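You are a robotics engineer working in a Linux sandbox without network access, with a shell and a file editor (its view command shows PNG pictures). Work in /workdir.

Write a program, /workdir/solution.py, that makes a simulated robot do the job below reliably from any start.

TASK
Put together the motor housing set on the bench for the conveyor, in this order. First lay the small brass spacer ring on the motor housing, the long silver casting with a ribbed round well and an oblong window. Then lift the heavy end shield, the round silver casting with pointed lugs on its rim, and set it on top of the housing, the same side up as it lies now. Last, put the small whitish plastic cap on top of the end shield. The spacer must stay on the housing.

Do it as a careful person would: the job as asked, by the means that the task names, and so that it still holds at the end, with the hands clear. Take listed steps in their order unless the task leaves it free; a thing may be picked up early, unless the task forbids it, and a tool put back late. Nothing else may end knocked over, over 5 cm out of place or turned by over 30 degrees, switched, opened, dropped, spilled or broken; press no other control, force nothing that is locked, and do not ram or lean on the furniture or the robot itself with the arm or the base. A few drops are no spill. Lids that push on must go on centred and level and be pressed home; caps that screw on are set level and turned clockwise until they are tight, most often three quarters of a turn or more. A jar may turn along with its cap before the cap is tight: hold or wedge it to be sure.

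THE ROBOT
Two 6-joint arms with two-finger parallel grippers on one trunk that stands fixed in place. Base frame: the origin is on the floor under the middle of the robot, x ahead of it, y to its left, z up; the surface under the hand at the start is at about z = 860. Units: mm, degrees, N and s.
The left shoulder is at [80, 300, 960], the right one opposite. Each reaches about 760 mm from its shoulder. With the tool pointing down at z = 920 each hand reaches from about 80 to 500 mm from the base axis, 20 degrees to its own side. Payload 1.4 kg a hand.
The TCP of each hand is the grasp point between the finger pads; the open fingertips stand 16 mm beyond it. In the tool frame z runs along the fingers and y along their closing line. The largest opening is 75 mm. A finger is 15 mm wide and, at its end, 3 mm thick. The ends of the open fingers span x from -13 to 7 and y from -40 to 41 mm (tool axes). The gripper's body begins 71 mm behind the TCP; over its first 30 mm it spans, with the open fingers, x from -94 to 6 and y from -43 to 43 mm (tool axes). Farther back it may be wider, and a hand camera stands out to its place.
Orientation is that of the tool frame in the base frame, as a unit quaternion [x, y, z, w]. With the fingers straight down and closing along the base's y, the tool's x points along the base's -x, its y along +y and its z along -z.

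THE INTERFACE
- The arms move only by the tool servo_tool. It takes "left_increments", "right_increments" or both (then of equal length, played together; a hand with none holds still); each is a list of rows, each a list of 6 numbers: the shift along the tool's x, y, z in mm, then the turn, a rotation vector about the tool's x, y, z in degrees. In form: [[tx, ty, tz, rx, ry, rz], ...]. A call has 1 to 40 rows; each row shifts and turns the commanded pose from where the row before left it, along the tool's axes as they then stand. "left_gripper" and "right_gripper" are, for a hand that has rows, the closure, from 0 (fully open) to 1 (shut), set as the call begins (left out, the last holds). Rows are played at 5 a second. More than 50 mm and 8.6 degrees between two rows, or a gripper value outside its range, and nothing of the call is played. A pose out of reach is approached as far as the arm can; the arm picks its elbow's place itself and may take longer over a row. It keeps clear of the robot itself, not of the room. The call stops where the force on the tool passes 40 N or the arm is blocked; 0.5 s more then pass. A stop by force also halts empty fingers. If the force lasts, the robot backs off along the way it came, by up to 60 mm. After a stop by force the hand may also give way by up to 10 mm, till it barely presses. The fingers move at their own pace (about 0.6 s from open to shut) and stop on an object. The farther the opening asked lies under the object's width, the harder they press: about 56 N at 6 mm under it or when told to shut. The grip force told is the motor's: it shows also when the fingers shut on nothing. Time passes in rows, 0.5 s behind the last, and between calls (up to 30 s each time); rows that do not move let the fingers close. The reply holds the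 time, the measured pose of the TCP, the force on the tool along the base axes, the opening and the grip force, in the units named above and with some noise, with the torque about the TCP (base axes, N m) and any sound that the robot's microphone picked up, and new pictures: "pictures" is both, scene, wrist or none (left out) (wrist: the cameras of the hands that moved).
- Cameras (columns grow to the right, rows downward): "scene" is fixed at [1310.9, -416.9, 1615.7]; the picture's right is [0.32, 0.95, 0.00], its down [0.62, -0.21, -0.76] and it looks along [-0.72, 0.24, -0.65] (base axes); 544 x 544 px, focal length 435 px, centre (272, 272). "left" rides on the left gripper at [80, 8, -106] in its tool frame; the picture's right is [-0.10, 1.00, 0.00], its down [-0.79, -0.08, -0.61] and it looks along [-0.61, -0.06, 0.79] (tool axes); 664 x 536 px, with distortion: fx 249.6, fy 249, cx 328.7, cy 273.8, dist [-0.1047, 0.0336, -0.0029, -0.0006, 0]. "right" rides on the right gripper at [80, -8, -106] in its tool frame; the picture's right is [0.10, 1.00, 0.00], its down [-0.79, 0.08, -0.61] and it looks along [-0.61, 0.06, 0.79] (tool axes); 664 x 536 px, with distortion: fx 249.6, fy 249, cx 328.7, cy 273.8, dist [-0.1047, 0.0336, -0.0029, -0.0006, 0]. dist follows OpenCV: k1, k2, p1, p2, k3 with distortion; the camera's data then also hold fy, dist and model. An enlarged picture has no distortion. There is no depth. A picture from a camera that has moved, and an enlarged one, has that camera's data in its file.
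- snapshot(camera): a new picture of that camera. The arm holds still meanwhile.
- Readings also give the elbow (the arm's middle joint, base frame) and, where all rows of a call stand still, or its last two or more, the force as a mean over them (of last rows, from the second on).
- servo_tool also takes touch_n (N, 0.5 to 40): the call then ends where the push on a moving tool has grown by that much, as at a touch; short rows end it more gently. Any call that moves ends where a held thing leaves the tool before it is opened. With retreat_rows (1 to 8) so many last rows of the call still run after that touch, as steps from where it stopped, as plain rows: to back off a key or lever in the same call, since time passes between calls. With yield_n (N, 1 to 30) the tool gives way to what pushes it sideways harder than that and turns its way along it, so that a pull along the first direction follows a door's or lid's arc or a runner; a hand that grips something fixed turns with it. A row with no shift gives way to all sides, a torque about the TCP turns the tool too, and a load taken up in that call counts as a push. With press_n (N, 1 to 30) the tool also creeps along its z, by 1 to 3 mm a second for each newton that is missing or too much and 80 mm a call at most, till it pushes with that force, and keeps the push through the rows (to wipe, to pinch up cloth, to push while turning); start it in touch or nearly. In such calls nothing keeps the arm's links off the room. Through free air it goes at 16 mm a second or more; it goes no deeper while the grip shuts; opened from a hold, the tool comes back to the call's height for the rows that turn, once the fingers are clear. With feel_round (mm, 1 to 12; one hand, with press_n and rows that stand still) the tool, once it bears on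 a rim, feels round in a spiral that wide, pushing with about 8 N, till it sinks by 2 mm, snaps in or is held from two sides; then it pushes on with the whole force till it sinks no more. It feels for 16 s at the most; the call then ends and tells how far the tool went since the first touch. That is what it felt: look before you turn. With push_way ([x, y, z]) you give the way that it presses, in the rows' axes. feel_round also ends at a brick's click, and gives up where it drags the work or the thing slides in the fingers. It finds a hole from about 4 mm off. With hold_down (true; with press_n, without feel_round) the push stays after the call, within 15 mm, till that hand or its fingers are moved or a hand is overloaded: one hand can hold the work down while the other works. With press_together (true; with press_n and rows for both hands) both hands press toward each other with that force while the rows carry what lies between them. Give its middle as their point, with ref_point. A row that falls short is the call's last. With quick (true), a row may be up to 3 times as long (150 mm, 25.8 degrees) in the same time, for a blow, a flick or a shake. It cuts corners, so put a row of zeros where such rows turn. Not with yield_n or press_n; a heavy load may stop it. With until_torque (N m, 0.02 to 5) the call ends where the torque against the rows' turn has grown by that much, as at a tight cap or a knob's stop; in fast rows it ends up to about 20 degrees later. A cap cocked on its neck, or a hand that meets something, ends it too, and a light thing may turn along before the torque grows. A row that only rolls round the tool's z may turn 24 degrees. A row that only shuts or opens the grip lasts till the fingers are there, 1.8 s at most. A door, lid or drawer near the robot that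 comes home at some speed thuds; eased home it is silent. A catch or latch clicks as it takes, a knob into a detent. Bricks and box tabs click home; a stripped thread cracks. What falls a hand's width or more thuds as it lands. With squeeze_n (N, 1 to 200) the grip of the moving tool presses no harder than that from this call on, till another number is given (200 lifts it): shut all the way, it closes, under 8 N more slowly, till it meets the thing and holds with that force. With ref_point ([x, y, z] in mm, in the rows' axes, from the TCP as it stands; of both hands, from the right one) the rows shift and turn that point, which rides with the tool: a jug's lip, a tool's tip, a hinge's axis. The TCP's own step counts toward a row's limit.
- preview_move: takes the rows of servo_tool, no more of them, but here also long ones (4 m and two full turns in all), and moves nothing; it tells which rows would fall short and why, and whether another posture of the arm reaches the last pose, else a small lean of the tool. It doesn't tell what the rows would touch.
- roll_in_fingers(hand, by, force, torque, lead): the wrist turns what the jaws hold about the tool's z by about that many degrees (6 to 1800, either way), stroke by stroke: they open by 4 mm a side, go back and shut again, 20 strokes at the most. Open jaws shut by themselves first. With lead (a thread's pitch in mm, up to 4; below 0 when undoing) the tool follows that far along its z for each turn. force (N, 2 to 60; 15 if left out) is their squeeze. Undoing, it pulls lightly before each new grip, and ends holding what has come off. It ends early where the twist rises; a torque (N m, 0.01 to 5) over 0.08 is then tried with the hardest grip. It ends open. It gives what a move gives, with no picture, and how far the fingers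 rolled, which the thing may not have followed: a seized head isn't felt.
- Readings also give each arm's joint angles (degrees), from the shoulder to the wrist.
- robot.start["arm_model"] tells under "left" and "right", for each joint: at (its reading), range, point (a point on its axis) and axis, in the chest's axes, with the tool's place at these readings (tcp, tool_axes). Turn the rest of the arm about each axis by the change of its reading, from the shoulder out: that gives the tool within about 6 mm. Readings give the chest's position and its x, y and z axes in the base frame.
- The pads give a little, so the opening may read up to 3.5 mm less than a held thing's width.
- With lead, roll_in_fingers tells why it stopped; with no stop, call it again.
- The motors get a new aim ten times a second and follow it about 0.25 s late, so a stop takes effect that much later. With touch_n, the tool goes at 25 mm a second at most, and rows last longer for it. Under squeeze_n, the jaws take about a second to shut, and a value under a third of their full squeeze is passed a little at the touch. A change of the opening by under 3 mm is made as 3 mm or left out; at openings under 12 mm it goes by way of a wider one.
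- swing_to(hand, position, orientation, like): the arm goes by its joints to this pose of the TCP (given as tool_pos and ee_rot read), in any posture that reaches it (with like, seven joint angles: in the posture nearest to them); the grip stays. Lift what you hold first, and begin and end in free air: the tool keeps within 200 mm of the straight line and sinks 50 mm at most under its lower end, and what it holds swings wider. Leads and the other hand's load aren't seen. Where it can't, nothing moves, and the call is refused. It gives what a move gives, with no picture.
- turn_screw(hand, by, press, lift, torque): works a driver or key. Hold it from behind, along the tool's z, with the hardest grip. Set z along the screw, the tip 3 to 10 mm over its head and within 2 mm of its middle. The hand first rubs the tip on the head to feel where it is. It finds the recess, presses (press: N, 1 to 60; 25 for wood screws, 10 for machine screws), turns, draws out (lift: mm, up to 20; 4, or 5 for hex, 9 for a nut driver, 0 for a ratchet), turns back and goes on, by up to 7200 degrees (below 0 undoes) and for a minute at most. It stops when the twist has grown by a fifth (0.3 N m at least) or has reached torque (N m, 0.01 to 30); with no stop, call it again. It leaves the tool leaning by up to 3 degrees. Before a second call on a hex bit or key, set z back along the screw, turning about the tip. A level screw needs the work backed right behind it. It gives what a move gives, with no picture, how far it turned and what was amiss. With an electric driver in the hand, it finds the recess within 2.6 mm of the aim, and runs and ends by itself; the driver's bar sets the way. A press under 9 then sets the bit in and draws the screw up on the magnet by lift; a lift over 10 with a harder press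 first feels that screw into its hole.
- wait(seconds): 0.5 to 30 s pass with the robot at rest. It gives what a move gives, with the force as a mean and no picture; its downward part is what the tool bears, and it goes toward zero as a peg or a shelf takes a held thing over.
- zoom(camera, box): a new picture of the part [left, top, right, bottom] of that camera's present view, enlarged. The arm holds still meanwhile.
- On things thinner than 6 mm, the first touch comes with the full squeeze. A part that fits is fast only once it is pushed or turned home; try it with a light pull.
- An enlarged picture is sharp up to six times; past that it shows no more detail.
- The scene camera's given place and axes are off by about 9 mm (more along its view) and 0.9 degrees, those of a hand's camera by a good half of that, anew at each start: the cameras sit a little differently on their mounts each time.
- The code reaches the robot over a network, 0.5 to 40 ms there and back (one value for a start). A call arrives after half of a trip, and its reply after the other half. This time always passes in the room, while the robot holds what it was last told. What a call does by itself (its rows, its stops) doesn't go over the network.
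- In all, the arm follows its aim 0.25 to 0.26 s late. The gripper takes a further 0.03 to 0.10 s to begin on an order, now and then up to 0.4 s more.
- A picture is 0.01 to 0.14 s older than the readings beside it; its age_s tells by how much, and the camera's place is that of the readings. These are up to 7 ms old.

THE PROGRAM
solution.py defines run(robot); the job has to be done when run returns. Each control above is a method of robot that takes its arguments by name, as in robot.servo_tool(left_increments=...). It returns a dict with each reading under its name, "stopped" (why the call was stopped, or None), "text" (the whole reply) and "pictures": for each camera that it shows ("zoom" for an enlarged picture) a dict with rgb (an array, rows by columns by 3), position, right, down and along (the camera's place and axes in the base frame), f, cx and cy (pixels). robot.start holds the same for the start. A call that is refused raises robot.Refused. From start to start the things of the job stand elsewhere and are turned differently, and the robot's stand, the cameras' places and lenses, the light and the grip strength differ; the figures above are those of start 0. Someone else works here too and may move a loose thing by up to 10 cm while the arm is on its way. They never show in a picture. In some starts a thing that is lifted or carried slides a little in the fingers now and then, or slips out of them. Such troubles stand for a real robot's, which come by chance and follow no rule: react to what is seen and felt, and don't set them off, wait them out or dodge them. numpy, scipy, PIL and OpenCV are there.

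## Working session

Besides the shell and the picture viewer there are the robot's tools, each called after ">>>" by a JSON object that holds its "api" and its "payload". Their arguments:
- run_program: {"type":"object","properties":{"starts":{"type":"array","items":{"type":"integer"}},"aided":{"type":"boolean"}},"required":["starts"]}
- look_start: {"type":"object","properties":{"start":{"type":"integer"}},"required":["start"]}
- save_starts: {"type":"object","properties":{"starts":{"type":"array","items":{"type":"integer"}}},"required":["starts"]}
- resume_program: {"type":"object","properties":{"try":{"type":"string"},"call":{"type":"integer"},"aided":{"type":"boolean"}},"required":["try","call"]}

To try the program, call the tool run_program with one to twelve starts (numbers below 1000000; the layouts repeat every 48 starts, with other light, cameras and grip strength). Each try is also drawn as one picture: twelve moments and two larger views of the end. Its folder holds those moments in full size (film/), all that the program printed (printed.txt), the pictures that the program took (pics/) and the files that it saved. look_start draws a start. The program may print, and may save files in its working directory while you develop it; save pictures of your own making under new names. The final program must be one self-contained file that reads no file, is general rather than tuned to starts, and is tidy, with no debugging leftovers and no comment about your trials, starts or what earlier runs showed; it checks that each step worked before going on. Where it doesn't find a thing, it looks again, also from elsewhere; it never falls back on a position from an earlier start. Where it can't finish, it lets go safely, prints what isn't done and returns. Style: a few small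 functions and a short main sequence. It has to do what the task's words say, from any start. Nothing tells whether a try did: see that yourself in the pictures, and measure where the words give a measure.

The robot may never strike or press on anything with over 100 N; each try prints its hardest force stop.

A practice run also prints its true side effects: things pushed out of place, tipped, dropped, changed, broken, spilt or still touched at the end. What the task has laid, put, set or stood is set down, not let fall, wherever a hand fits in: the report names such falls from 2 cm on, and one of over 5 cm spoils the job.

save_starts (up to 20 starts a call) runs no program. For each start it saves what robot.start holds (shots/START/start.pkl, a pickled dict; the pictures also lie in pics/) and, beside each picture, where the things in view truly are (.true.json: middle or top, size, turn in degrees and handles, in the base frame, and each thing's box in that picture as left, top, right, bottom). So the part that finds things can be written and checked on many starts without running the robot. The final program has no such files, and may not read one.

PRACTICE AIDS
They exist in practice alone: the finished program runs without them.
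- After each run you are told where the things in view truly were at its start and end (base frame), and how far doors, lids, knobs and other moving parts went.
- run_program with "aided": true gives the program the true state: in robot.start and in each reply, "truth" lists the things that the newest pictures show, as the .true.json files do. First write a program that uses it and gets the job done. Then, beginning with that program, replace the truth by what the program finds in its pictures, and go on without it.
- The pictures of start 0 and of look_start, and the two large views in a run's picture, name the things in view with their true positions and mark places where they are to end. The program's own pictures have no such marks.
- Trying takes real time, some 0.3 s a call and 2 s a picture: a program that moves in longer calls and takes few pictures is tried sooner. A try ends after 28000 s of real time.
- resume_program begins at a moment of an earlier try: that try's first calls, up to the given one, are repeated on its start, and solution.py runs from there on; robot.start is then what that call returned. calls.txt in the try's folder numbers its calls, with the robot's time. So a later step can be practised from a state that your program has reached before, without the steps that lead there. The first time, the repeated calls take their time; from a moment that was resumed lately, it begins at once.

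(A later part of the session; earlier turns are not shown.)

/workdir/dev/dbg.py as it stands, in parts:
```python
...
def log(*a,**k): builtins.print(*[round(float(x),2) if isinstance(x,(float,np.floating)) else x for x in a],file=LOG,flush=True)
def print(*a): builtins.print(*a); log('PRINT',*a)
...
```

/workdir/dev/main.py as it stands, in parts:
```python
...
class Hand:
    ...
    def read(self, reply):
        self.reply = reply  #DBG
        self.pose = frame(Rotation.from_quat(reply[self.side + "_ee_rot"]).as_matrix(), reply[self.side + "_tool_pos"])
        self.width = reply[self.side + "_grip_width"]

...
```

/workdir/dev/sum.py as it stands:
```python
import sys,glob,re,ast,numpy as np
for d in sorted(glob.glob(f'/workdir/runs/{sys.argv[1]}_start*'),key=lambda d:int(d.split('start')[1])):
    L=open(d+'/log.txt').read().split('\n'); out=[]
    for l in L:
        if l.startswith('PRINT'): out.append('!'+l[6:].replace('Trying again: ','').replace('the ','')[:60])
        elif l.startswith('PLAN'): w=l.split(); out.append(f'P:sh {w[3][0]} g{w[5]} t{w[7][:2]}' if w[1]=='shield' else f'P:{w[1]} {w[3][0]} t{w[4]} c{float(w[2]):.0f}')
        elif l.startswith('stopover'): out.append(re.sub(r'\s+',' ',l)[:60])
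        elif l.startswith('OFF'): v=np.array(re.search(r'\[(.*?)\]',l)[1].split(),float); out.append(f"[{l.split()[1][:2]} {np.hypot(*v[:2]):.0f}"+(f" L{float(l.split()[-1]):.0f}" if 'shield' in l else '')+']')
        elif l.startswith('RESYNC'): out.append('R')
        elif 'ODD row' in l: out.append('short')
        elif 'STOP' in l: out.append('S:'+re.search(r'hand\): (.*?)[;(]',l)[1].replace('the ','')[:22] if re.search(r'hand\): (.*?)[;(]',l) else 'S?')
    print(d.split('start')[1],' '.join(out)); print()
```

View /workdir/runs/057_start167/film.png

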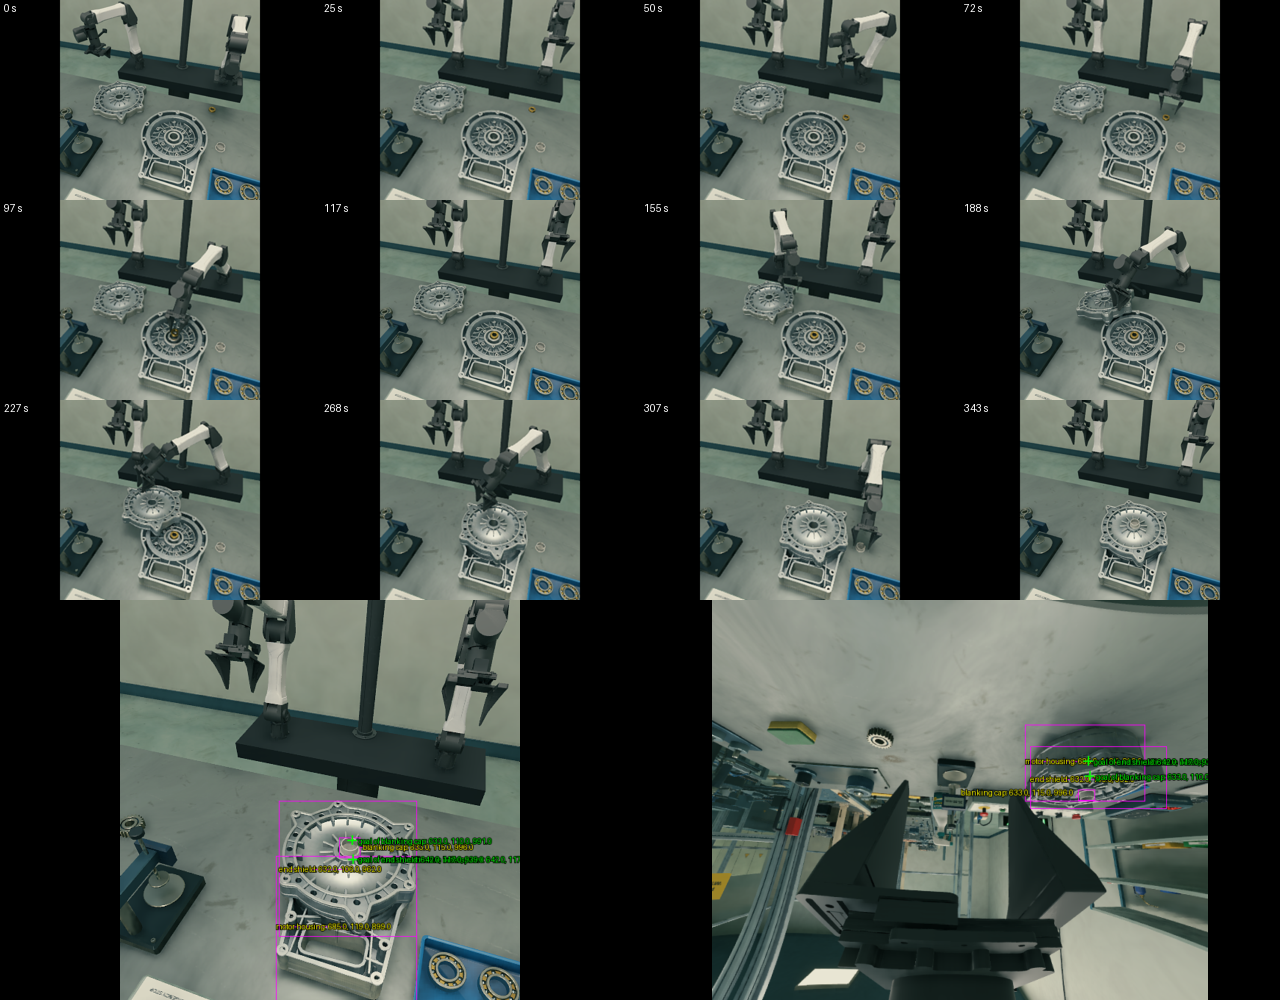

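>>> {"api": "run_program", "payload": {"starts": [168,169,170,171,172,173,174,175,176,178,179,181], "aided": true}}

```text
start 168: the program ran to its end; ended at 268 s after 173 calls; force stops 0; side effects: none; picture: runs/058_start168/film.png
truly, at the start (base frame, mm): twelve millimetre brass spacer middle [371.0, 431.0, 866.0], turned -95.0 degrees; motor housing middle [723.0, 121.0, 899.0], turned -176.0 degrees; end shield middle [491.0, -221.0, 884.0], turned -97.0 degrees; blanking cap middle [602.0, 497.0, 870.0], turned 125.0 degrees; steel pinion middle [640.0, -500.0, 871.0], turned -90.0 degrees; ball bearing middle [778.0, 382.0, 872.0], turned -70.0 degrees; upper bench drawer middle [489.0, -703.0, 713.0], slid to 0.0 (shut 0.0, open 380.0); ball bearing middle [778.0, 477.0, 872.0], turned -90.0 degrees; bearing tray middle [820.0, 429.0, 877.0], turned -90.0 degrees
truly, at the end (base frame, mm): motor housing middle [723.0, 121.0, 899.0], turned -176.0 degrees; end shield middle [676.0, 106.0, 962.0], turned -133.0 degrees; blanking cap middle [671.0, 111.0, 996.0], turned 89.0 degrees
truly, parts that move: upper bench drawer slides from 0 (shut) to 380 (open) mm: 0 at the start, 0 to 0 on the way, 0 at the end; kitchen scale tare button slides from 0 (shut) to 2 (open) mm: -0 at the start, -0 to -0 on the way, -0 at the end; line switch turns from -45 (shut) to 45 (open) degrees: 0 at the start, 0 to 0 on the way, 0 at the end; index button slides from 0 (shut) to 4 (open) mm: -0 at the start, -0 to -0 on the way, -0 at the end; gauge plunger slides from 0 (shut) to 35 (open) mm: -0 at the start, -0 to -0 on the way, -0 at the end; press button slides from 0 (shut) to 4 (open) mm: -0 at the start, -0 to -0 on the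 way, -0 at the end; end zone switch turns from -45 (shut) to 45 (open) degrees: 0 at the start, 0 to 0 on the way, 0 at the end; emergency stop slides from 0 (shut) to 8 (open) mm: 0 at the start, 0 to 0 on the way, 0 at the end
Done.

start 169: the program ran to its end; ended at 266 s after 195 calls; force stops 0; side effects: none; picture: runs/058_start169/film.png
truly, at the start (base frame, mm): twelve millimetre brass spacer middle [558.0, 94.0, 866.0], turned 118.0 degrees; motor housing middle [583.0, -109.0, 899.0], turned -176.0 degrees; end shield middle [578.0, -499.0, 884.0], turned -112.0 degrees; blanking cap middle [570.0, 170.0, 870.0], turned 167.0 degrees; kitchen scale middle [690.0, 500.0, 869.0], turned -90.0 degrees; ball bearing middle [778.0, 217.0, 872.0], turned -90.0 degrees; ball bearing middle [778.0, 122.0, 872.0], turned -70.0 degrees; bearing tray middle [820.0, 169.0, 877.0], turned -90.0 degrees
truly, at the end (base frame, mm): motor housing middle [583.0, -109.0, 899.0], turned -176.0 degrees; end shield middle [544.0, -122.0, 962.0], turned -109.0 degrees; blanking cap middle [541.0, -123.0, 996.0], turned 130.0 degrees
truly, parts that move: gauge plunger slides from 0 (shut) to 35 (open) mm: -0 at the start, -0 to -0 on the way, -0 at the end; emergency stop slides from 0 (shut) to 8 (open) mm: 0 at the start, 0 to 0 on the way, 0 at the end; press button slides from 0 (shut) to 4 (open) mm: -0 at the start, -0 to -0 on the way, -0 at the end; heater start button slides from 0 (shut) to 4 (open) mm: -0 at the start, -0 to -0 on the way, -0 at the end
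Done.

start 170: the program ran to its end; ended at 276 s after 198 calls; force stops 0; side effects: none; picture: runs/058_start170/film.png
truly, at the start (base frame, mm): twelve millimetre brass spacer middle [525.0, 302.0, 866.0], turned -136.0 degrees; motor housing middle [522.0, -58.0, 899.0], turned -5.0 degrees; end shield middle [616.0, -400.0, 884.0], turned -96.0 degrees; blanking cap middle [716.0, 194.0, 870.0], turned -41.0 degrees; kitchen scale middle [740.0, 550.0, 869.0], turned -90.0 degrees
truly, at the end (base frame, mm): motor housing middle [522.0, -58.0, 899.0], turned -5.0 degrees; end shield middle [572.0, -66.0, 962.0], turned -99.0 degrees; blanking cap middle [574.0, -69.0, 996.0], turned -70.0 degrees
truly, parts that move: kitchen scale tare button slides from 0 (shut) to 2 (open) mm: -0 at the start, -0 to -0 on the way, -0 at the end; heater start button slides from 0 (shut) to 4 (open) mm: -0 at the start, -0 to -0 on the way, -0 at the end; gauge plunger slides from 0 (shut) to 35 (open) mm: -0 at the start, -0 to -0 on the way, -0 at the end; mains switch turns from -45 (shut) to 45 (open) degrees: 45 at the start, 45 to 45 on the way, 45 at the end; end zone switch turns from -45 (shut) to 45 (open) degrees: 0 at the start, 0 to 0 on the way, 0 at the end
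Done.

start 171: the program ran to its end; ended at 426 s after 276 calls; force stops 0; side effects: none; picture: runs/058_start171/film.png
truly, at the start (base frame, mm): twelve millimetre brass spacer middle [556.0, 247.0, 866.0], turned -45.0 degrees; motor housing middle [696.0, -66.0, 899.0], turned -175.0 degrees; end shield middle [523.0, -444.0, 884.0], turned 9.0 degrees; blanking cap middle [652.0, 263.0, 870.0], turned 76.0 degrees; kitchen scale middle [740.0, 550.0, 869.0], turned -90.0 degrees; ball bearing middle [828.0, 283.0, 872.0], turned -90.0 degrees; ball bearing middle [828.0, 188.0, 872.0], turned -70.0 degrees
truly, at the end (base frame, mm): motor housing middle [696.0, -66.0, 899.0], turned -175.0 degrees; end shield middle [650.0, -72.0, 962.0], turned 12.0 degrees; blanking cap middle [650.0, -75.0, 996.0], turned 8.0 degrees
truly, parts that move: kitchen scale tare button slides from 0 (shut) to 2 (open) mm: -0 at the start, -0 to -0 on the way, -0 at the end; line switch turns from -45 (shut) to 45 (open) degrees: 0 at the start, 0 to 0 on the way, 0 at the end; gauge plunger slides from 0 (shut) to 35 (open) mm: -0 at the start, -0 to -0 on the way, -0 at the end
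Trying again: the spacer is not where it was.
Done.

start 172: the program ran to its end; ended at 299 s after 190 calls; force stops 0; side effects: none; picture: runs/058_start172/film.png
truly, at the start (base frame, mm): twelve millimetre brass spacer middle [441.0, 278.0, 866.0], turned 148.0 degrees; motor housing middle [492.0, 77.0, 899.0], turned -3.0 degrees; end shield middle [521.0, -310.0, 884.0], turned 178.0 degrees; blanking cap middle [674.0, 322.0, 870.0], turned -150.0 degrees; kitchen scale tare button middle [654.0, 495.0, 879.0], slid to -0.0 (shut 0.0, open 2.0); kitchen scale middle [740.0, 550.0, 869.0], turned -90.0 degrees
truly, at the end (base frame, mm): motor housing middle [492.0, 77.0, 899.0], turned -3.0 degrees; end shield middle [532.0, 68.0, 962.0], turned 152.0 degrees; blanking cap middle [534.0, 73.0, 996.0], turned -167.0 degrees
truly, parts that move: kitchen scale tare button slides from 0 (shut) to 2 (open) mm: -0 at the start, -0 to -0 on the way, -0 at the end; gauge plunger slides from 0 (shut) to 35 (open) mm: -0 at the start, -0 to -0 on the way, -0 at the end; heater start button slides from 0 (shut) to 4 (open) mm: -0 at the start, -0 to -0 on the way, -0 at the end
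Done.

start 173: the program ran to its end; ended at 518 s after 306 calls; force stops 0; side effects: none; picture: runs/058_start173/film.png
truly, at the start (base frame, mm): twelve millimetre brass spacer middle [363.0, -14.0, 866.0], turned 39.0 degrees; motor housing middle [626.0, -137.0, 899.0], turned -1.0 degrees; end shield middle [524.0, -494.0, 884.0], turned -90.0 degrees; blanking cap middle [635.0, 111.0, 870.0], turned -61.0 degrees; kitchen scale tare button middle [604.0, 545.0, 879.0], slid to -0.0 (shut 0.0, open 2.0); ball bearing middle [778.0, 184.0, 872.0], turned -90.0 degrees; kitchen scale middle [690.0, 600.0, 869.0], turned -90.0 degrees; ball bearing middle [778.0, 89.0, 872.0], turned -70.0 degrees
truly, at the end (base frame, mm): motor housing middle [627.0, -136.0, 899.0], turned -1.0 degrees; end shield middle [672.0, -142.0, 962.0], turned -75.0 degrees; blanking cap middle [668.0, -143.0, 996.0], turned -91.0 degrees
truly, parts that move: kitchen scale tare button slides from 0 (shut) to 2 (open) mm: -0 at the start, -0 to -0 on the way, -0 at the end; gauge plunger slides from 0 (shut) to 35 (open) mm: -0 at the start, -0 to -0 on the way, -0 at the end; index button slides from 0 (shut) to 4 (open) mm: -0 at the start, -0 to -0 on the way, -0 at the end; press button slides from 0 (shut) to 4 (open) mm: -0 at the start, -0 to -0 on the way, -0 at the end; line switch turns from -45 (shut) to 45 (open) degrees: 0 at the start, 0 to 0 on the way, 0 at the end; emergency stop slides from 0 (shut) to 8 (open) mm: 0 at the start, 0 to 0 on the way, 0 at the end; degreaser bottle trigger turns from 0 (shut) to 20 (open) degrees: -0 at the start, -0 to -0 on the way, -0 at the end; end zone switch turns from -45 (shut) to 45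 (open) degrees: 0 at the start, 0 to 0 on the way, 0 at the end
Trying again: the spacer is not where it was.
Done.

start 174: the program ran to its end; ended at 304 s after 219 calls; force stops 0; side effects: none; picture: runs/058_start174/film.png
truly, at the start (base frame, mm): twelve millimetre brass spacer middle [502.0, 374.0, 866.0], turned 104.0 degrees; motor housing middle [597.0, 95.0, 899.0], turned 2.0 degrees; end shield middle [445.0, -325.0, 884.0], turned -170.0 degrees; blanking cap middle [629.0, 369.0, 870.0], turned 115.0 degrees; kitchen scale tare button middle [604.0, 545.0, 879.0], slid to -0.0 (shut 0.0, open 2.0)
truly, at the end (base frame, mm): motor housing middle [598.0, 96.0, 899.0], turned 2.0 degrees; end shield middle [634.0, 92.0, 962.0], turned -143.0 degrees; blanking cap middle [631.0, 95.0, 996.0], turned 86.0 degrees
truly, parts that move: kitchen scale tare button slides from 0 (shut) to 2 (open) mm: -0 at the start, -0 to -0 on the way, -0 at the end; heater start button slides from 0 (shut) to 4 (open) mm: -0 at the start, -0 to -0 on the way, -0 at the end; end zone switch turns from -45 (shut) to 45 (open) degrees: 0 at the start, 0 to 0 on the way, 0 at the end; mains switch turns from -45 (shut) to 45 (open) degrees: 45 at the start, 45 to 45 on the way, 45 at the end; line switch turns from -45 (shut) to 45 (open) degrees: 0 at the start, 0 to 0 on the way, 0 at the end; gauge plunger slides from 0 (shut) to 35 (open) mm: -0 at the start, -0 to -0 on the way, -0 at the end; index button slides from 0 (shut) to 4 (open) mm: -0 at the start, -0 to -0 on the way, -0 at the end; press button slides from 0 (shut) to 4 (open) mm: -0 at the start, -0 to -0 on the way, -0 at the end
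Done.

start 175: the program ran to its end; ended at 444 s after 251 calls; force stops 0; side effects: none; picture: runs/058_start175/film.png
truly, at the start (base frame, mm): twelve millimetre brass spacer middle [438.0, 129.0, 866.0], turned -71.0 degrees; motor housing middle [629.0, -99.0, 899.0], turned -175.0 degrees; end shield middle [566.0, -482.0, 884.0], turned 15.0 degrees; blanking cap middle [658.0, 246.0, 870.0], turned 171.0 degrees; kitchen scale middle [740.0, 550.0, 869.0], turned -90.0 degrees; ball bearing middle [828.0, 240.0, 872.0], turned -90.0 degrees
truly, at the end (base frame, mm): motor housing middle [629.0, -98.0, 899.0], turned -175.0 degrees; end shield middle [585.0, -99.0, 962.0], turned 11.0 degrees; blanking cap middle [588.0, -103.0, 996.0], turned 108.0 degrees
truly, parts that move: gauge plunger slides from 0 (shut) to 35 (open) mm: -0 at the start, -0 to -0 on the way, -0 at the end; kitchen scale tare button slides from 0 (shut) to 2 (open) mm: -0 at the start, -0 to -0 on the way, -0 at the end; heater start button slides from 0 (shut) to 4 (open) mm: -0 at the start, -0 to -0 on the way, -0 at the end
Trying again: the end shield did not follow the hand.
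Done.

start 176: the program ran to its end; ended at 333 s after 252 calls; force stops 0; side effects: none; picture: runs/058_start176/film.png
truly, at the start (base frame, mm): twelve millimetre brass spacer middle [496.0, 169.0, 866.0], turned -63.0 degrees; motor housing middle [439.0, -70.0, 899.0], turned 0.0 degrees; end shield middle [488.0, -476.0, 884.0], turned -108.0 degrees; blanking cap middle [571.0, 225.0, 870.0], turned 55.0 degrees; ball bearing middle [710.0, 278.0, 872.0], turned -90.0 degrees; ball bearing middle [710.0, 183.0, 872.0], turned -70.0 degrees; kitchen scale middle [690.0, 500.0, 869.0], turned -90.0 degrees; bearing tray middle [752.0, 230.0, 877.0], turned -90.0 degrees; ball bearing middle [793.0, 278.0, 872.0], turned -50.0 degrees
truly, at the end (base frame, mm): motor housing middle [439.0, -70.0, 899.0], turned 0.0 degrees; end shield middle [486.0, -77.0, 962.0], turned -115.0 degrees; blanking cap middle [482.0, -76.0, 996.0], turned 24.0 degrees
truly, parts that move: kitchen scale tare button slides from 0 (shut) to 2 (open) mm: -0 at the start, -0 to -0 on the way, -0 at the end; gauge plunger slides from 0 (shut) to 35 (open) mm: -0 at the start, -0 to -0 on the way, -0 at the end; heater start button slides from 0 (shut) to 4 (open) mm: -0 at the start, -0 to -0 on the way, -0 at the end
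Trying again: the spacer is not where it was.
Trying again: the spacer did not come up with the hand.
Done.

start 178: the program ran to its end; ended at 306 s after 221 calls; force stops 0; side effects: none; picture: runs/058_start178/film.png
truly, at the start (base frame, mm): twelve millimetre brass spacer middle [456.0, 251.0, 866.0], turned 67.0 degrees; motor housing middle [551.0, -20.0, 899.0], turned 0.0 degrees; end shield middle [519.0, -376.0, 884.0], turned -100.0 degrees; blanking cap middle [607.0, 259.0, 870.0], turned -137.0 degrees; kitchen scale tare button middle [604.0, 495.0, 879.0], slid to -0.0 (shut 0.0, open 2.0); kitchen scale middle [690.0, 550.0, 869.0], turned -90.0 degrees; ball bearing middle [822.0, 328.0, 872.0], turned -90.0 degrees; ball bearing middle [822.0, 233.0, 872.0], turned -70.0 degrees
truly, at the end (base frame, mm): motor housing middle [551.0, -20.0, 899.0], turned 0.0 degrees; end shield middle [602.0, -27.0, 962.0], turned -98.0 degrees; blanking cap middle [600.0, -28.0, 996.0], turned -167.0 degrees
truly, parts that move: kitchen scale tare button slides from 0 (shut) to 2 (open) mm: -0 at the start, -0 to -0 on the way, -0 at the end; gauge plunger slides from 0 (shut) to 35 (open) mm: -0 at the start, -0 to -0 on the way, -0 at the end; heater start button slides from 0 (shut) to 4 (open) mm: -0 at the start, -0 to -0 on the way, -0 at the end
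Trying again: the part did not stay in the hand.
Trying again: the end shield did not follow the hand.
Done.

start 179: the program ran to its end; ended at 388 s after 261 calls; force stops 0; side effects: none; picture: runs/058_start179/film.png
truly, at the start (base frame, mm): twelve millimetre brass spacer middle [412.0, 12.0, 866.0], turned -59.0 degrees; motor housing middle [586.0, -186.0, 899.0], turned -3.0 degrees; end shield middle [574.0, -545.0, 884.0], turned -90.0 degrees; blanking cap middle [680.0, 80.0, 870.0], turned 176.0 degrees; kitchen scale middle [740.0, 550.0, 869.0], turned -90.0 degrees
truly, at the end (base frame, mm): motor housing middle [586.0, -185.0, 899.0], turned -3.0 degrees; end shield middle [634.0, -195.0, 962.0], turned -120.0 degrees; blanking cap middle [630.0, -192.0, 996.0], turned 135.0 degrees
truly, parts that move: gauge plunger slides from 0 (shut) to 35 (open) mm: -0 at the start, -0 to -0 on the way, -0 at the end; end zone switch turns from -45 (shut) to 45 (open) degrees: 0 at the start, 0 to 0 on the way, 0 at the end; mains switch turns from -45 (shut) to 45 (open) degrees: 45 at the start, 45 to 45 on the way, 45 at the end; line switch turns from -45 (shut) to 45 (open) degrees: 0 at the start, 0 to 0 on the way, 0 at the end
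Trying again: the spacer is not where it was.
Done.

start 181: the program ran to its end; ended at 419 s after 241 calls; force stops 0; side effects: none; picture: runs/058_start181/film.png
truly, at the start (base frame, mm): twelve millimetre brass spacer middle [411.0, 54.0, 866.0], turned -147.0 degrees; motor housing middle [557.0, -193.0, 899.0], turned 0.0 degrees; end shield middle [574.0, -523.0, 884.0], turned -90.0 degrees; blanking cap middle [716.0, 135.0, 870.0], turned 119.0 degrees; kitchen scale tare button middle [654.0, 495.0, 879.0], slid to -0.0 (shut 0.0, open 2.0); kitchen scale middle [740.0, 550.0, 869.0], turned -90.0 degrees
truly, at the end (base frame, mm): motor housing middle [557.0, -193.0, 899.0], turned 0.0 degrees; end shield middle [610.0, -197.0, 962.0], turned -102.0 degrees; blanking cap middle [607.0, -195.0, 996.0], turned 69.0 degrees
truly, parts that move: kitchen scale tare button slides from 0 (shut) to 2 (open) mm: -0 at the start, -0 to -0 on the way, -0 at the end; gauge plunger slides from 0 (shut) to 35 (open) mm: -0 at the start, -0 to -0 on the way, -0 at the end; upper bench drawer slides from 0 (shut) to 380 (open) mm: 0 at the start, 0 to 0 on the way, 0 at the end; heater start button slides from 0 (shut) to 4 (open) mm: -0 at the start, -0 to -0 on the way, -0 at the end; mains switch turns from -45 (shut) to 45 (open) degrees: 45 at the start, 45 to 45 on the way, 45 at the end; end zone switch turns from -45 (shut) to 45 (open) degrees: 0 at the start, 0 to 0 on the way, 0 at the end; line switch turns from -45 (shut) to 45 (open) degrees: 0 at the start, 0 to 0 on the way, 0 at the end
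Done.
```

```bash
cd /workdir && cat > dev/g4.py <<'E'
import sys,glob,re,ast,numpy as np
n=0;mv=0
for run in sys.argv[1:]:
  for d in sorted(glob.glob(f'/workdir/runs/{run}_start*')):
    try: L=open(d+'/log.txt').read().split('\n')
    except: continue
    phase='sp';hist=[]
    for l in L:
        if l.startswith('OFF shield'): phase='sh'
        if l.startswith('OFF cap'): phase='ca'
        if 'TRUTH' in l:
            t={a[0]:a[1] for a in ast.literal_eval(l.split('TRUTH')[1].strip())}
            hist.append((phase,t))
    sp=[np.array(t['spacer']) for p,t in hist if p!='sp' and 'spacer' in t]
    if not sp: continue
    n+=1
    m=max(np.linalg.norm(s-sp[0]) for s in sp)
    caps=[np.array(t['cap']) for p,t in hist if p!='ca' and 'cap' in t]
    c=max(np.linalg.norm(s-caps[0]) for s in caps) if caps else 0
    if m>2 or c>2: print(d.split('/')[-1],'spacer moved',round(m),sp[0],sp[-1],'cap moved before its turn',round(c))
print(n)
E
python3 dev/g4.py 040 041 042 055 056 057 058; grep -E "TRUTH|PRINT|PLAN|OFF" runs/057_start163/log.txt | head -16 | cut -c1-200
```

```text
058_start173 spacer moved 3 [ 665. -141.  923.] [ 667. -139.  923.] cap moved before its turn 0
83
OFF spacer [-310.3  245.1  -47. ]
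   TRUTH [('spacer', [373.0, 494.0, 866.0], -73.0, 0), ('cap', [570.0, 562.0, 870.0], -5.0, 0), ('shield', [490.0, -179.0, 884.0], 52.0, 0), ('housing', [645.0, 240.0, 899.0], 8.0, 0)]
PLAN spacer 44.73 left 44 -0.76 -4.33 [368.5 483.7 860. ] [678.8 238.5 919. ]
OFF spacer [-16.3   1.7  12. ]
   TRUTH [('spacer', [675.0, 247.0, 923.0], -112.0, 0), ('cap', [570.0, 562.0, 870.0], -5.0, 0), ('shield', [490.0, -179.0, 884.0], 52.0, 0), ('housing', [645.0, 240.0, 899.0], 8.0, 0)]
PLAN spacer 65.28 left 44 5.63 5.64 [663.  240.5 919. ] [679.3 238.8 919. ]
PRINT Trying again: the spacer is not where it was.
OFF spacer [  0.2 -57.7  12. ]
   TRUTH [('spacer', [693.0, 186.0, 923.0], -101.0, 0), ('cap', [570.0, 562.0, 870.0], -5.0, 0), ('shield', [490.0, -179.0, 884.0], 52.0, 0), ('housing', [645.0, 240.0, 899.0], 8.0, 0)]
PLAN spacer 98.54 left 44 0.87 -4.36 [679.6 181.1 919. ] [679.3 238.8 919. ]
OFF spacer [14.5 -1.2 12. ]
   TRUTH [('spacer', [691.0, 247.0, 923.0], -101.0, 0), ('cap', [570.0, 562.0, 870.0], -5.0, 0), ('shield', [490.0, -179.0, 884.0], 52.0, 0), ('housing', [645.0, 240.0, 899.0], 8.0, 0)]
OFF shield [-196.8 -418.9  -11. ] 0.74
   TRUTH [('spacer', [691.0, 247.0, 923.0], -101.0, 0), ('cap', [570.0, 562.0, 870.0], -5.0, 0), ('shield', [490.0, -179.0, 884.0], 52.0, 0), ('housing', [645.0, 240.0, 899.0], 8.0, 0)]
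PLAN shield 176.38 left gap 56 tilt 52.0 steps 27 end [545.7   3.  953.6]
   TRUTH [('spacer', [691.0, 247.0, 923.0], -101.0, 0), ('shield', [562.0, -2.0, 934.0], 36.0, 18), ('housing', [645.0, 240.0, 899.0], 8.0, 0)]
```

```bash
cd /workdir && python3 dev/sum.py 058 | cut -c1-420 | grep -v '^$'; python3 dev/g3.py 058 | head -12 | cut -c1-70
```

```text
168 [sp 435] stopover 115.25 [420. 180. 860.] direct 110.32 P:spacer l t44 c110 [sp 4] [sh 389 L1] P:sh l g182 t52 [sh 246 L19] P:sh l g0 t52 [sh 9 L1] [ca 389] P:cap l t56 c62 [ca 3] !Done.
169 [sp 203] P:spacer l t44 c72 [sp 12] [sh 376 L0] P:sh r g182 t36 [sh 250 L19] P:sh r g0 t36 [sh 25 L0] P:sh r g238 t40 [sh 7 L0] [ca 284] P:cap l t56 c53 [ca 3] !Done.
170 [sp 359] P:spacer l t44 c35 [sp 5] [sh 337 L1] P:sh r g182 t36 [sh 253 L20] P:sh r g0 t36 [sh 11 L1] P:sh r g238 t40 [sh 5 L1] [ca 292] P:cap l t52 c36 [ca 8] !Done.
171 [sp 330] stopover 98.58 [480. 120. 860.] direct 303.24 P:spacer l t24 c10 !spacer is not where it was. [sp 264] stopover 100.4 [510. 90. 860.] direct 92.39 P:spacer r t48 c92 [sp 1] [sh 392 L1] P:sh r g56 t40 [sh 254 L19] P:sh r g238 t44 [sh 20 L0] P:sh r g238 t48 [sh 8 L0] [ca 339] stopover 71.08 [420. 30. 860.] direct inf P:cap l t40 c16 [ca 259] P:cap r t56 c55 [ca 2] !Done.
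172 [sp 221] P:spacer l t32 c13 [sp 10] [sh 378 L1] P:sh r g293 t28 [sh 249 L19] P:sh r g112 t36 [sh 23 L0] P:sh l g293 t40 [sh 4 L0] [ca 283] P:cap l t44 c18 [ca 1] !Done.
173 [sp 326] P:spacer r t44 c39 !spacer is not where it was. [sp 254] stopover 64.47 [390. 60. 860.] direct 102.05 P:spacer l t44 c24 [sp 329] P:spacer r t44 c40 [sp 7] [sh 380 L1] P:sh r g182 t28 [sh 257 L18] P:sh r g0 t52 [sh 10 L1] P:sh r g0 t52 [sh 5 L1] [ca 250] stopover 46.19 [570. 120. 860.] direct 81.46 P:cap l t36 c14 [ca 274] P:cap r t52 c32 [ca 1] !Done.
174 [sp 302] P:spacer l t40 c28 [sp 8] [sh 456 L1] P:sh r g238 t32 [sh 273 L17] P:sh r g56 t52 [sh 55 L1] P:sh l g238 t52 [sh 7 L1] [ca 268] P:cap l t48 c19 [ca 1] !Done.
175 [sp 271] P:spacer r t36 c14 [sp 12] [sh 379 L1] P:sh r g56 t36 [sh 259 L18] P:sh r g238 t36 S:held thing left tool !end shield did not follow hand. [sh 223 L21] P:sh r g238 t32 [sh 18 L1] P:sh r g112 t40 [sh 4 L1] [ca 357] stopover 35.2 [450. 90. 860.] direct 92.14 P:cap l t40 c16 [ca 237] P:cap r t48 c20 [ca 2] !Done.
176 [sp 236] P:spacer l t36 c14 !spacer is not where it was. [sp 238] P:spacer l t36 c18 S:held thing left tool !spacer did not come up with hand. [sp 242] P:spacer l t36 c18 [sp 4] [sh 399 L1] P:sh r g182 t24 [sh 251 L19] P:sh r g0 t28 [sh 24 L1] P:sh r g238 t36 [sh 6 L1] [ca 310] P:cap l t48 c19 [ca 1] !Done.
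178 [sp 298] P:spacer l t44 c36 S:held thing left tool !part did not stay in hand. [sp 295] P:spacer r t44 c38 [sp 11] [sh 360 L1] P:sh r g182 t28 [sh 250 L18] P:sh r g0 t36 S:held thing left tool !end shield did not follow hand. [sh 224 L21] P:sh r g0 t36 [sh 10 L1] [ca 279] P:cap l t52 c32 [ca 2] !Done.
179 [sp 292] P:spacer r t40 c25 !spacer is not where it was. [sp 256] P:spacer r t40 c29 [sp 11] [sh 359 L1] P:sh r g182 t36 [sh 250 L19] P:sh r g0 t36 [sh 17 L0] P:sh r g238 t40 [sh 6 L0] [ca 277] stopover 50.4 [480. 60. 860.] direct inf P:cap l t52 c31 [ca 289] P:cap r t48 c19 [ca 0] !Done.
181 [sp 306] P:spacer r t36 c14 [sp 13] [sh 327 L0] P:sh r g182 t36 [sh 249 L20] P:sh r g0 t44 [sh 11 L0] P:sh r g238 t40 [sh 5 L0] [ca 346] stopover 54.81 [480. 60. 860.] direct inf P:cap l t52 c37 [ca 279] P:cap r t44 c18 [ca 1] !Done.
housing 1 058_start174 final off 12  ez med -4 (-5..-0) eh 13 ff 9.1 n
housing 1 058_start173 final off 9  ez med -1 (-2..3) eh 6 ff 8.3 n 13
housing 1 058_start179 final off 9  ez med -0 (-2..2) eh 7 ff 7.9 n 13
housing 1 058_start175 final off 2  ez med -3 (-5..2) eh 6 ff 5.8 n 16
housing 0 058_start181 final off 9  ez med -4 (-5..2) eh 8 ff 6.7 n 14
housing 0 058_start178 final off 11  ez med 0 (-0..1) eh 4 ff 8.7 n 14
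housing 0 058_start176 final off 8  ez med 2 (-0..2) eh 7 ff 7.0 n 18
housing 0 058_start172 final off 5  ez med 0 (-0..2) eh 6 ff 7.8 n 15
housing 0 058_start171 final off 5  ez med -4 (-5..-2) eh 7 ff 7.8 n 1
housing 0 058_start170 final off 8  ez med 0 (-1..1) eh 6 ff 7.1 n 17
housing 0 058_start169 final off 12  ez med 1 (0..3) eh 8 ff 7.2 n 14
housing 0 058_start168 final off 15  ez med -2 (-3..1) eh 10 ff 7.9 n 
```

```bash
cd /workdir && cp dev/main.py dev/main_058.py && cat dev/mk.sh && dev/mk.sh final && wc -l solution.py && grep -nE "DBG|dbg|log\(|tru\(|truth|pickle|open\(|start [0-9]|trial" solution.py; python3 -m pyflakes solution.py 2>&1 | head; python3 -c "import ast;ast.parse(open('solution.py').read())"; awk 'length>120' solution.py | wc -l
```

```text
#!/bin/bash
cd /workdir
if [ "$1" = final ]; then grep -v '#DBG' dev/main.py > solution.py; else cat dev/main.py dev/dbg.py $1 > solution.py; fi
python3 -c "import ast;ast.parse(open('solution.py').read())"; wc -l solution.py
998 solution.py
998 solution.py
168:        self.layers = {"grey": np.log((red + green + blue) / 3 + 10),
169:                       "brass": np.log(np.maximum(red + green - blue, 0) + 10),
python3.13: No module named pyflakes
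0
```

>>> {"api": "run_program", "payload": {"starts": [998,999,1000,1001,1002,1003,1004,1005,1006,1007,1008,1009]}}

```text
start 998: the program ran to its end; ended at 315 s after 186 calls; force stops 0; side effects: none; picture: runs/059_start998/film.png
truly, at the start (base frame, mm): twelve millimetre brass spacer middle [424.0, 259.0, 866.0], turned -167.0 degrees; motor housing middle [541.0, 37.0, 899.0], turned -5.0 degrees; end shield middle [597.0, -305.0, 884.0], turned -95.0 degrees; blanking cap middle [709.0, 329.0, 870.0], turned -94.0 degrees
truly, at the end (base frame, mm): motor housing middle [541.0, 37.0, 899.0], turned -5.0 degrees; end shield middle [593.0, 30.0, 962.0], turned -97.0 degrees; blanking cap middle [589.0, 30.0, 996.0], turned -129.0 degrees
truly, parts that move: gauge plunger slides from 0 (shut) to 35 (open) mm: -0 at the start, -0 to -0 on the way, -0 at the end; heater start button slides from 0 (shut) to 4 (open) mm: -0 at the start, -0 to -0 on the way, -0 at the end; mains switch turns from -45 (shut) to 45 (open) degrees: 45 at the start, 45 to 45 on the way, 45 at the end; end zone switch turns from -45 (shut) to 45 (open) degrees: 0 at the start, 0 to 0 on the way, 0 at the end; line switch turns from -45 (shut) to 45 (open) degrees: 0 at the start, 0 to 0 on the way, 0 at the end
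Done.

start 999: the program ran to its end; ended at 357 s after 229 calls; force stops 0; side effects: none; picture: runs/059_start999/film.png
truly, at the start (base frame, mm): twelve millimetre brass spacer middle [472.0, 151.0, 866.0], turned 176.0 degrees; motor housing middle [577.0, -78.0, 899.0], turned -1.0 degrees; end shield middle [657.0, -433.0, 884.0], turned 99.0 degrees; blanking cap middle [716.0, 257.0, 870.0], turned -8.0 degrees; kitchen scale tare button middle [704.0, 495.0, 879.0], slid to -0.0 (shut 0.0, open 2.0)
truly, at the end (base frame, mm): motor housing middle [577.0, -78.0, 899.0], turned -1.0 degrees; end shield middle [618.0, -84.0, 962.0], turned 104.0 degrees; blanking cap middle [626.0, -81.0, 996.0], turned -51.0 degrees
truly, parts that move: kitchen scale tare button slides from 0 (shut) to 2 (open) mm: -0 at the start, -0 to -0 on the way, -0 at the end; gauge plunger slides from 0 (shut) to 35 (open) mm: -0 at the start, -0 to -0 on the way, -0 at the end; heater start button slides from 0 (shut) to 4 (open) mm: -0 at the start, -0 to -0 on the way, -0 at the end; mains switch turns from -45 (shut) to 45 (open) degrees: 45 at the start, 45 to 45 on the way, 45 at the end
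Done.

start 1000: the program ran to its end; ended at 288 s after 204 calls; force stops 0; side effects: none; picture: runs/059_start1000/film.png
truly, at the start (base frame, mm): twelve millimetre brass spacer middle [415.0, 298.0, 866.0], turned 158.0 degrees; motor housing middle [668.0, 37.0, 899.0], turned 178.0 degrees; end shield middle [552.0, -361.0, 884.0], turned -46.0 degrees; blanking cap middle [621.0, 290.0, 870.0], turned 168.0 degrees; kitchen scale tare button middle [604.0, 545.0, 879.0], slid to -0.0 (shut 0.0, open 2.0); kitchen scale middle [690.0, 600.0, 869.0], turned -90.0 degrees; ball bearing middle [824.0, 283.0, 872.0], turned -70.0 degrees; ball bearing middle [824.0, 378.0, 872.0], turned -90.0 degrees
truly, at the end (base frame, mm): motor housing middle [668.0, 37.0, 899.0], turned 178.0 degrees; end shield middle [630.0, 53.0, 962.0], turned -32.0 degrees; blanking cap middle [627.0, 48.0, 996.0], turned 147.0 degrees
truly, parts that move: kitchen scale tare button slides from 0 (shut) to 2 (open) mm: -0 at the start, -0 to -0 on the way, -0 at the end; end zone switch turns from -45 (shut) to 45 (open) degrees: 0 at the start, 0 to 0 on the way, 0 at the end; line switch turns from -45 (shut) to 45 (open) degrees: 0 at the start, 0 to 0 on the way, 0 at the end; gauge plunger slides from 0 (shut) to 35 (open) mm: -0 at the start, -0 to -0 on the way, -0 at the end; press button slides from 0 (shut) to 4 (open) mm: -0 at the start, -0 to -0 on the way, -0 at the end; heater start button slides from 0 (shut) to 4 (open) mm: -0 at the start, -0 to -0 on the way, -0 at the end; mains switch turns from -45 (shut) to 45 (open) degrees: 45 at the start, 45 to 45 on the way, 45 at the end
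Trying again: the spacer is not where it was.
Done.

start 1001: the program ran to its end; ended at 323 s after 229 calls; force stops 0; side effects: none; picture: runs/059_start1001/film.png
truly, at the start (base frame, mm): twelve millimetre brass spacer middle [473.0, 247.0, 866.0], turned -89.0 degrees; motor housing middle [486.0, -20.0, 899.0], turned 0.0 degrees; end shield middle [549.0, -426.0, 884.0], turned 164.0 degrees; blanking cap middle [635.0, 227.0, 870.0], turned -94.0 degrees; kitchen scale tare button middle [654.0, 495.0, 879.0], slid to -0.0 (shut 0.0, open 2.0); ball bearing middle [757.0, 328.0, 872.0], turned -90.0 degrees; ball bearing middle [757.0, 233.0, 872.0], turned -70.0 degrees; bearing tray middle [799.0, 280.0, 877.0], turned -90.0 degrees; kitchen scale middle [740.0, 550.0, 869.0], turned -90.0 degrees; ball bearing middle [840.0, 328.0, 872.0], turned -50.0 degrees
truly, at the end (base frame, mm): motor housing middle [486.0, -20.0, 899.0], turned 0.0 degrees; end shield middle [519.0, -24.0, 962.0], turned 141.0 degrees; blanking cap middle [521.0, -25.0, 996.0], turned -113.0 degrees
truly, parts that move: kitchen scale tare button slides from 0 (shut) to 2 (open) mm: -0 at the start, -0 to -0 on the way, -0 at the end; gauge plunger slides from 0 (shut) to 35 (open) mm: -0 at the start, -0 to -0 on the way, -0 at the end; heater start button slides from 0 (shut) to 4 (open) mm: -0 at the start, -0 to -0 on the way, -0 at the end
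Trying again: the spacer is not where it was.
Trying again: the end shield did not follow the hand.
Done.

start 1002: the program ran to its end; ended at 477 s after 243 calls; force stops 0; side effects: none; picture: runs/059_start1002/film.png
truly, at the start (base frame, mm): twelve millimetre brass spacer middle [464.0, 333.0, 866.0], turned -145.0 degrees; motor housing middle [712.0, 120.0, 899.0], turned -178.0 degrees; end shield middle [563.0, -281.0, 884.0], turned 28.0 degrees; blanking cap middle [760.0, 315.0, 870.0], turned 104.0 degrees; kitchen scale tare button middle [704.0, 645.0, 879.0], slid to -0.0 (shut 0.0, open 2.0)
truly, at the end (base frame, mm): motor housing middle [712.0, 120.0, 899.0], turned -179.0 degrees; end shield middle [665.0, 117.0, 962.0], turned -25.0 degrees; blanking cap middle [671.0, 112.0, 996.0], turned 93.0 degrees
truly, parts that move: kitchen scale tare button slides from 0 (shut) to 2 (open) mm: -0 at the start, -0 to -0 on the way, -0 at the end; gauge plunger slides from 0 (shut) to 35 (open) mm: -0 at the start, -0 to -0 on the way, -0 at the end; mains switch turns from -45 (shut) to 45 (open) degrees: 45 at the start, 45 to 45 on the way, 45 at the end; heater start button slides from 0 (shut) to 4 (open) mm: -0 at the start, -0 to -0 on the way, -0 at the end; end zone switch turns from -45 (shut) to 45 (open) degrees: 0 at the start, 0 to 0 on the way, 0 at the end
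Done.

start 1003: the program ran to its end; ended at 252 s after 177 calls; force stops 0; side effects: none; picture: runs/059_start1003/film.png
truly, at the start (base frame, mm): twelve millimetre brass spacer middle [488.0, 201.0, 866.0], turned -79.0 degrees; motor housing middle [468.0, -20.0, 899.0], turned 0.0 degrees; end shield middle [565.0, -391.0, 884.0], turned -1.0 degrees; blanking cap middle [567.0, 298.0, 870.0], turned -102.0 degrees; kitchen scale tare button middle [604.0, 495.0, 879.0], slid to -0.0 (shut 0.0, open 2.0); ball bearing middle [739.0, 328.0, 872.0], turned -90.0 degrees; ball bearing middle [739.0, 233.0, 872.0], turned -70.0 degrees; kitchen scale middle [690.0, 550.0, 869.0], turned -90.0 degrees; bearing tray middle [781.0, 280.0, 877.0], turned -90.0 degrees; ball bearing middle [822.0, 328.0, 872.0], turned -50.0 degrees
truly, at the end (base frame, mm): motor housing middle [468.0, -20.0, 899.0], turned 0.0 degrees; end shield middle [512.0, -25.0, 962.0], turned -13.0 degrees; blanking cap middle [515.0, -28.0, 996.0], turned -143.0 degrees
truly, parts that move: kitchen scale tare button slides from 0 (shut) to 2 (open) mm: -0 at the start, -0 to -0 on the way, -0 at the end; heater start button slides from 0 (shut) to 4 (open) mm: -0 at the start, -0 to -0 on the way, -0 at the end; gauge plunger slides from 0 (shut) to 35 (open) mm: -0 at the start, -0 to -0 on the way, -0 at the end
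Trying again: the spacer is not where it was.
Done.

start 1004: the program ran to its end; ended at 425 s after 293 calls; force stops 0; side effects: none; picture: runs/059_start1004/film.png
truly, at the start (base frame, mm): twelve millimetre brass spacer middle [612.0, 105.0, 866.0], turned -170.0 degrees; motor housing middle [584.0, -136.0, 899.0], turned -4.0 degrees; end shield middle [480.0, -482.0, 884.0], turned -86.0 degrees; blanking cap middle [655.0, 215.0, 870.0], turned 19.0 degrees; ball bearing middle [828.0, 203.0, 872.0], turned -90.0 degrees
truly, at the end (base frame, mm): motor housing middle [584.0, -136.0, 899.0], turned -4.0 degrees; end shield middle [625.0, -137.0, 962.0], turned -102.0 degrees; blanking cap middle [621.0, -134.0, 996.0], turned -20.0 degrees
truly, parts that move: gauge plunger slides from 0 (shut) to 35 (open) mm: -0 at the start, -0 to -0 on the way, -0 at the end; heater start button slides from 0 (shut) to 4 (open) mm: -0 at the start, -0 to -0 on the way, -0 at the end; mains switch turns from -45 (shut) to 45 (open) degrees: 45 at the start, 45 to 45 on the way, 45 at the end
Trying again: the spacer is not where it was.
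Done.

start 1005: the program ran to its end; ended at 318 s after 189 calls; force stops 0; side effects: none; picture: runs/059_start1005/film.png
truly, at the start (base frame, mm): twelve millimetre brass spacer middle [505.0, 275.0, 866.0], turned -9.0 degrees; motor housing middle [556.0, 29.0, 899.0], turned 178.0 degrees; end shield middle [548.0, -370.0, 884.0], turned -12.0 degrees; blanking cap middle [666.0, 311.0, 870.0], turned -169.0 degrees; kitchen scale middle [690.0, 600.0, 869.0], turned -90.0 degrees
truly, at the end (base frame, mm): motor housing middle [556.0, 30.0, 899.0], turned 178.0 degrees; end shield middle [516.0, 34.0, 962.0], turned -16.0 degrees; blanking cap middle [515.0, 30.0, 996.0], turned 161.0 degrees
truly, parts that move: kitchen scale tare button slides from 0 (shut) to 2 (open) mm: -0 at the start, -0 to -0 on the way, -0 at the end; heater start button slides from 0 (shut) to 4 (open) mm: -0 at the start, -0 to -0 on the way, -0 at the end; gauge plunger slides from 0 (shut) to 35 (open) mm: -0 at the start, -0 to -0 on the way, -0 at the end; mains switch turns from -45 (shut) to 45 (open) degrees: 45 at the start, 45 to 45 on the way, 45 at the end; end zone switch turns from -45 (shut) to 45 (open) degrees: 0 at the start, 0 to 0 on the way, 0 at the end
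Trying again: the end shield did not follow the hand.
Done.

start 1006: the program ran to its end; ended at 283 s after 200 calls; force stops 0; side effects: none; picture: runs/059_start1006/film.png
truly, at the start (base frame, mm): twelve millimetre brass spacer middle [518.0, 291.0, 866.0], turned 74.0 degrees; motor housing middle [622.0, -19.0, 899.0], turned -177.0 degrees; end shield middle [492.0, -391.0, 884.0], turned 170.0 degrees; blanking cap middle [689.0, 193.0, 870.0], turned 101.0 degrees
truly, at the end (base frame, mm): motor housing middle [622.0, -19.0, 899.0], turned -178.0 degrees; end shield middle [574.0, -25.0, 962.0], turned 129.0 degrees; blanking cap middle [578.0, -13.0, 996.0], turned 87.0 degrees
truly, parts that move: kitchen scale tare button slides from 0 (shut) to 2 (open) mm: -0 at the start, -0 to -0 on the way, -0 at the end; gauge plunger slides from 0 (shut) to 35 (open) mm: -0 at the start, -0 to -0 on the way, -0 at the end; mains switch turns from -45 (shut) to 45 (open) degrees: 45 at the start, 45 to 45 on the way, 45 at the end; end zone switch turns from -45 (shut) to 45 (open) degrees: 0 at the start, 0 to 0 on the way, 0 at the end; line switch turns from -45 (shut) to 45 (open) degrees: 0 at the start, 0 to 0 on the way, 0 at the end
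Done.

start 1007: the program ran to its end; ended at 232 s after 156 calls; force stops 0; side effects: none; picture: runs/059_start1007/film.png
truly, at the start (base frame, mm): twelve millimetre brass spacer middle [389.0, 252.0, 866.0], turned -175.0 degrees; motor housing middle [507.0, -53.0, 899.0], turned 177.0 degrees; end shield middle [514.0, -460.0, 884.0], turned 14.0 degrees; blanking cap middle [614.0, 263.0, 870.0], turned -71.0 degrees; kitchen scale tare button middle [604.0, 495.0, 879.0], slid to -0.0 (shut 0.0, open 2.0); ball bearing middle [709.0, 328.0, 872.0], turned -90.0 degrees; ball bearing middle [709.0, 233.0, 872.0], turned -70.0 degrees; bearing tray middle [751.0, 280.0, 877.0], turned -90.0 degrees
truly, at the end (base frame, mm): motor housing middle [507.0, -53.0, 899.0], turned 177.0 degrees; end shield middle [463.0, -53.0, 962.0], turned 40.0 degrees; blanking cap middle [467.0, -60.0, 996.0], turned -110.0 degrees
truly, parts that move: kitchen scale tare button slides from 0 (shut) to 2 (open) mm: -0 at the start, -0 to -0 on the way, -0 at the end; gauge plunger slides from 0 (shut) to 35 (open) mm: -0 at the start, -0 to -0 on the way, -0 at the end; heater start button slides from 0 (shut) to 4 (open) mm: -0 at the start, -0 to -0 on the way, -0 at the end
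Done.

start 1008: the program ran to its end; ended at 263 s after 172 calls; force stops 0; side effects: none; picture: runs/059_start1008/film.png
truly, at the start (base frame, mm): twelve millimetre brass spacer middle [433.0, 222.0, 866.0], turned -121.0 degrees; motor housing middle [545.0, -20.0, 899.0], turned 0.0 degrees; end shield middle [578.0, -438.0, 884.0], turned 51.0 degrees; blanking cap middle [666.0, 290.0, 870.0], turned -146.0 degrees; kitchen scale tare button middle [604.0, 495.0, 879.0], slid to -0.0 (shut 0.0, open 2.0); kitchen scale middle [690.0, 550.0, 869.0], turned -90.0 degrees; ball bearing middle [816.0, 328.0, 872.0], turned -90.0 degrees; ball bearing middle [816.0, 233.0, 872.0], turned -70.0 degrees
truly, at the end (base frame, mm): motor housing middle [545.0, -20.0, 899.0], turned 0.0 degrees; end shield middle [582.0, -19.0, 962.0], turned 33.0 degrees; blanking cap middle [587.0, -27.0, 996.0], turned -177.0 degrees
truly, parts that move: kitchen scale tare button slides from 0 (shut) to 2 (open) mm: -0 at the start, -0 to -0 on the way, -0 at the end; gauge plunger slides from 0 (shut) to 35 (open) mm: -0 at the start, -0 to -0 on the way, -0 at the end; index button slides from 0 (shut) to 4 (open) mm: -0 at the start, -0 to -0 on the way, -0 at the end; press button slides from 0 (shut) to 4 (open) mm: -0 at the start, -0 to -0 on the way, -0 at the end; line switch turns from -45 (shut) to 45 (open) degrees: 0 at the start, 0 to 0 on the way, 0 at the end; heater start button slides from 0 (shut) to 4 (open) mm: -0 at the start, -0 to -0 on the way, -0 at the end; mains switch turns from -45 (shut) to 45 (open) degrees: 45 at the start, 45 to 45 on the way, 45 at the end
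Done.

start 1009: the program ran to its end; ended at 287 s after 197 calls; force stops 1, the hardest at 40 N; side effects: none; picture: runs/059_start1009/film.png
truly, at the start (base frame, mm): twelve millimetre brass spacer middle [461.0, 270.0, 866.0], turned 43.0 degrees; motor housing middle [589.0, 80.0, 899.0], turned 0.0 degrees; end shield middle [503.0, -322.0, 884.0], turned 148.0 degrees; blanking cap middle [628.0, 368.0, 870.0], turned 2.0 degrees; kitchen scale middle [740.0, 650.0, 869.0], turned -90.0 degrees
truly, at the end (base frame, mm): motor housing middle [589.0, 81.0, 899.0], turned 0.0 degrees; end shield middle [624.0, 71.0, 962.0], turned 153.0 degrees; blanking cap middle [625.0, 75.0, 996.0], turned -30.0 degrees
truly, parts that move: kitchen scale tare button slides from 0 (shut) to 2 (open) mm: -0 at the start, -0 to -0 on the way, -0 at the end; gauge plunger slides from 0 (shut) to 35 (open) mm: -0 at the start, -0 to -0 on the way, -0 at the end; heater start button slides from 0 (shut) to 4 (open) mm: -0 at the start, -0 to -0 on the way, -0 at the end
Trying again: the end shield did not follow the hand.
Done.
```

```bash
cd /workdir && ls runs/059_start1009 runs/059_start1009/film; ls runs/059_start1009/pics | wc -l; sed -n 1,6p runs/059_start1009/calls.txt | cut -c1-260; for d in runs/059_*; do echo "$d: $(grep -iE 'stop|thud|left the tool|sound|blocked' $d/calls.txt | cut -c1-230)"; done
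```

```text
runs/059_start1009:
calls.txt
film
film.png
pics
printed.txt
solution.py

runs/059_start1009/film:
00_0s.png
01_23s.png
02_42s.png
03_60s.png
04_78s.png
05_96s.png
06_123s.png
07_150s.png
08_180s.png
09_212s.png
10_251s.png
11_287s.png
100
1 2.3 s servo_tool
2 7.9 s servo_tool
3 10.0 s servo_tool
4 11.9 s servo_tool
5 11.9 s zoom
6 16.7 s servo_tool
runs/059_start1000: 
runs/059_start1001: 
runs/059_start1002: 
runs/059_start1003: 
runs/059_start1004: 
runs/059_start1005: 
runs/059_start1006: 
runs/059_start1007: 
runs/059_start1008: 
runs/059_start1009: 
runs/059_start998: 
runs/059_start999: 
```

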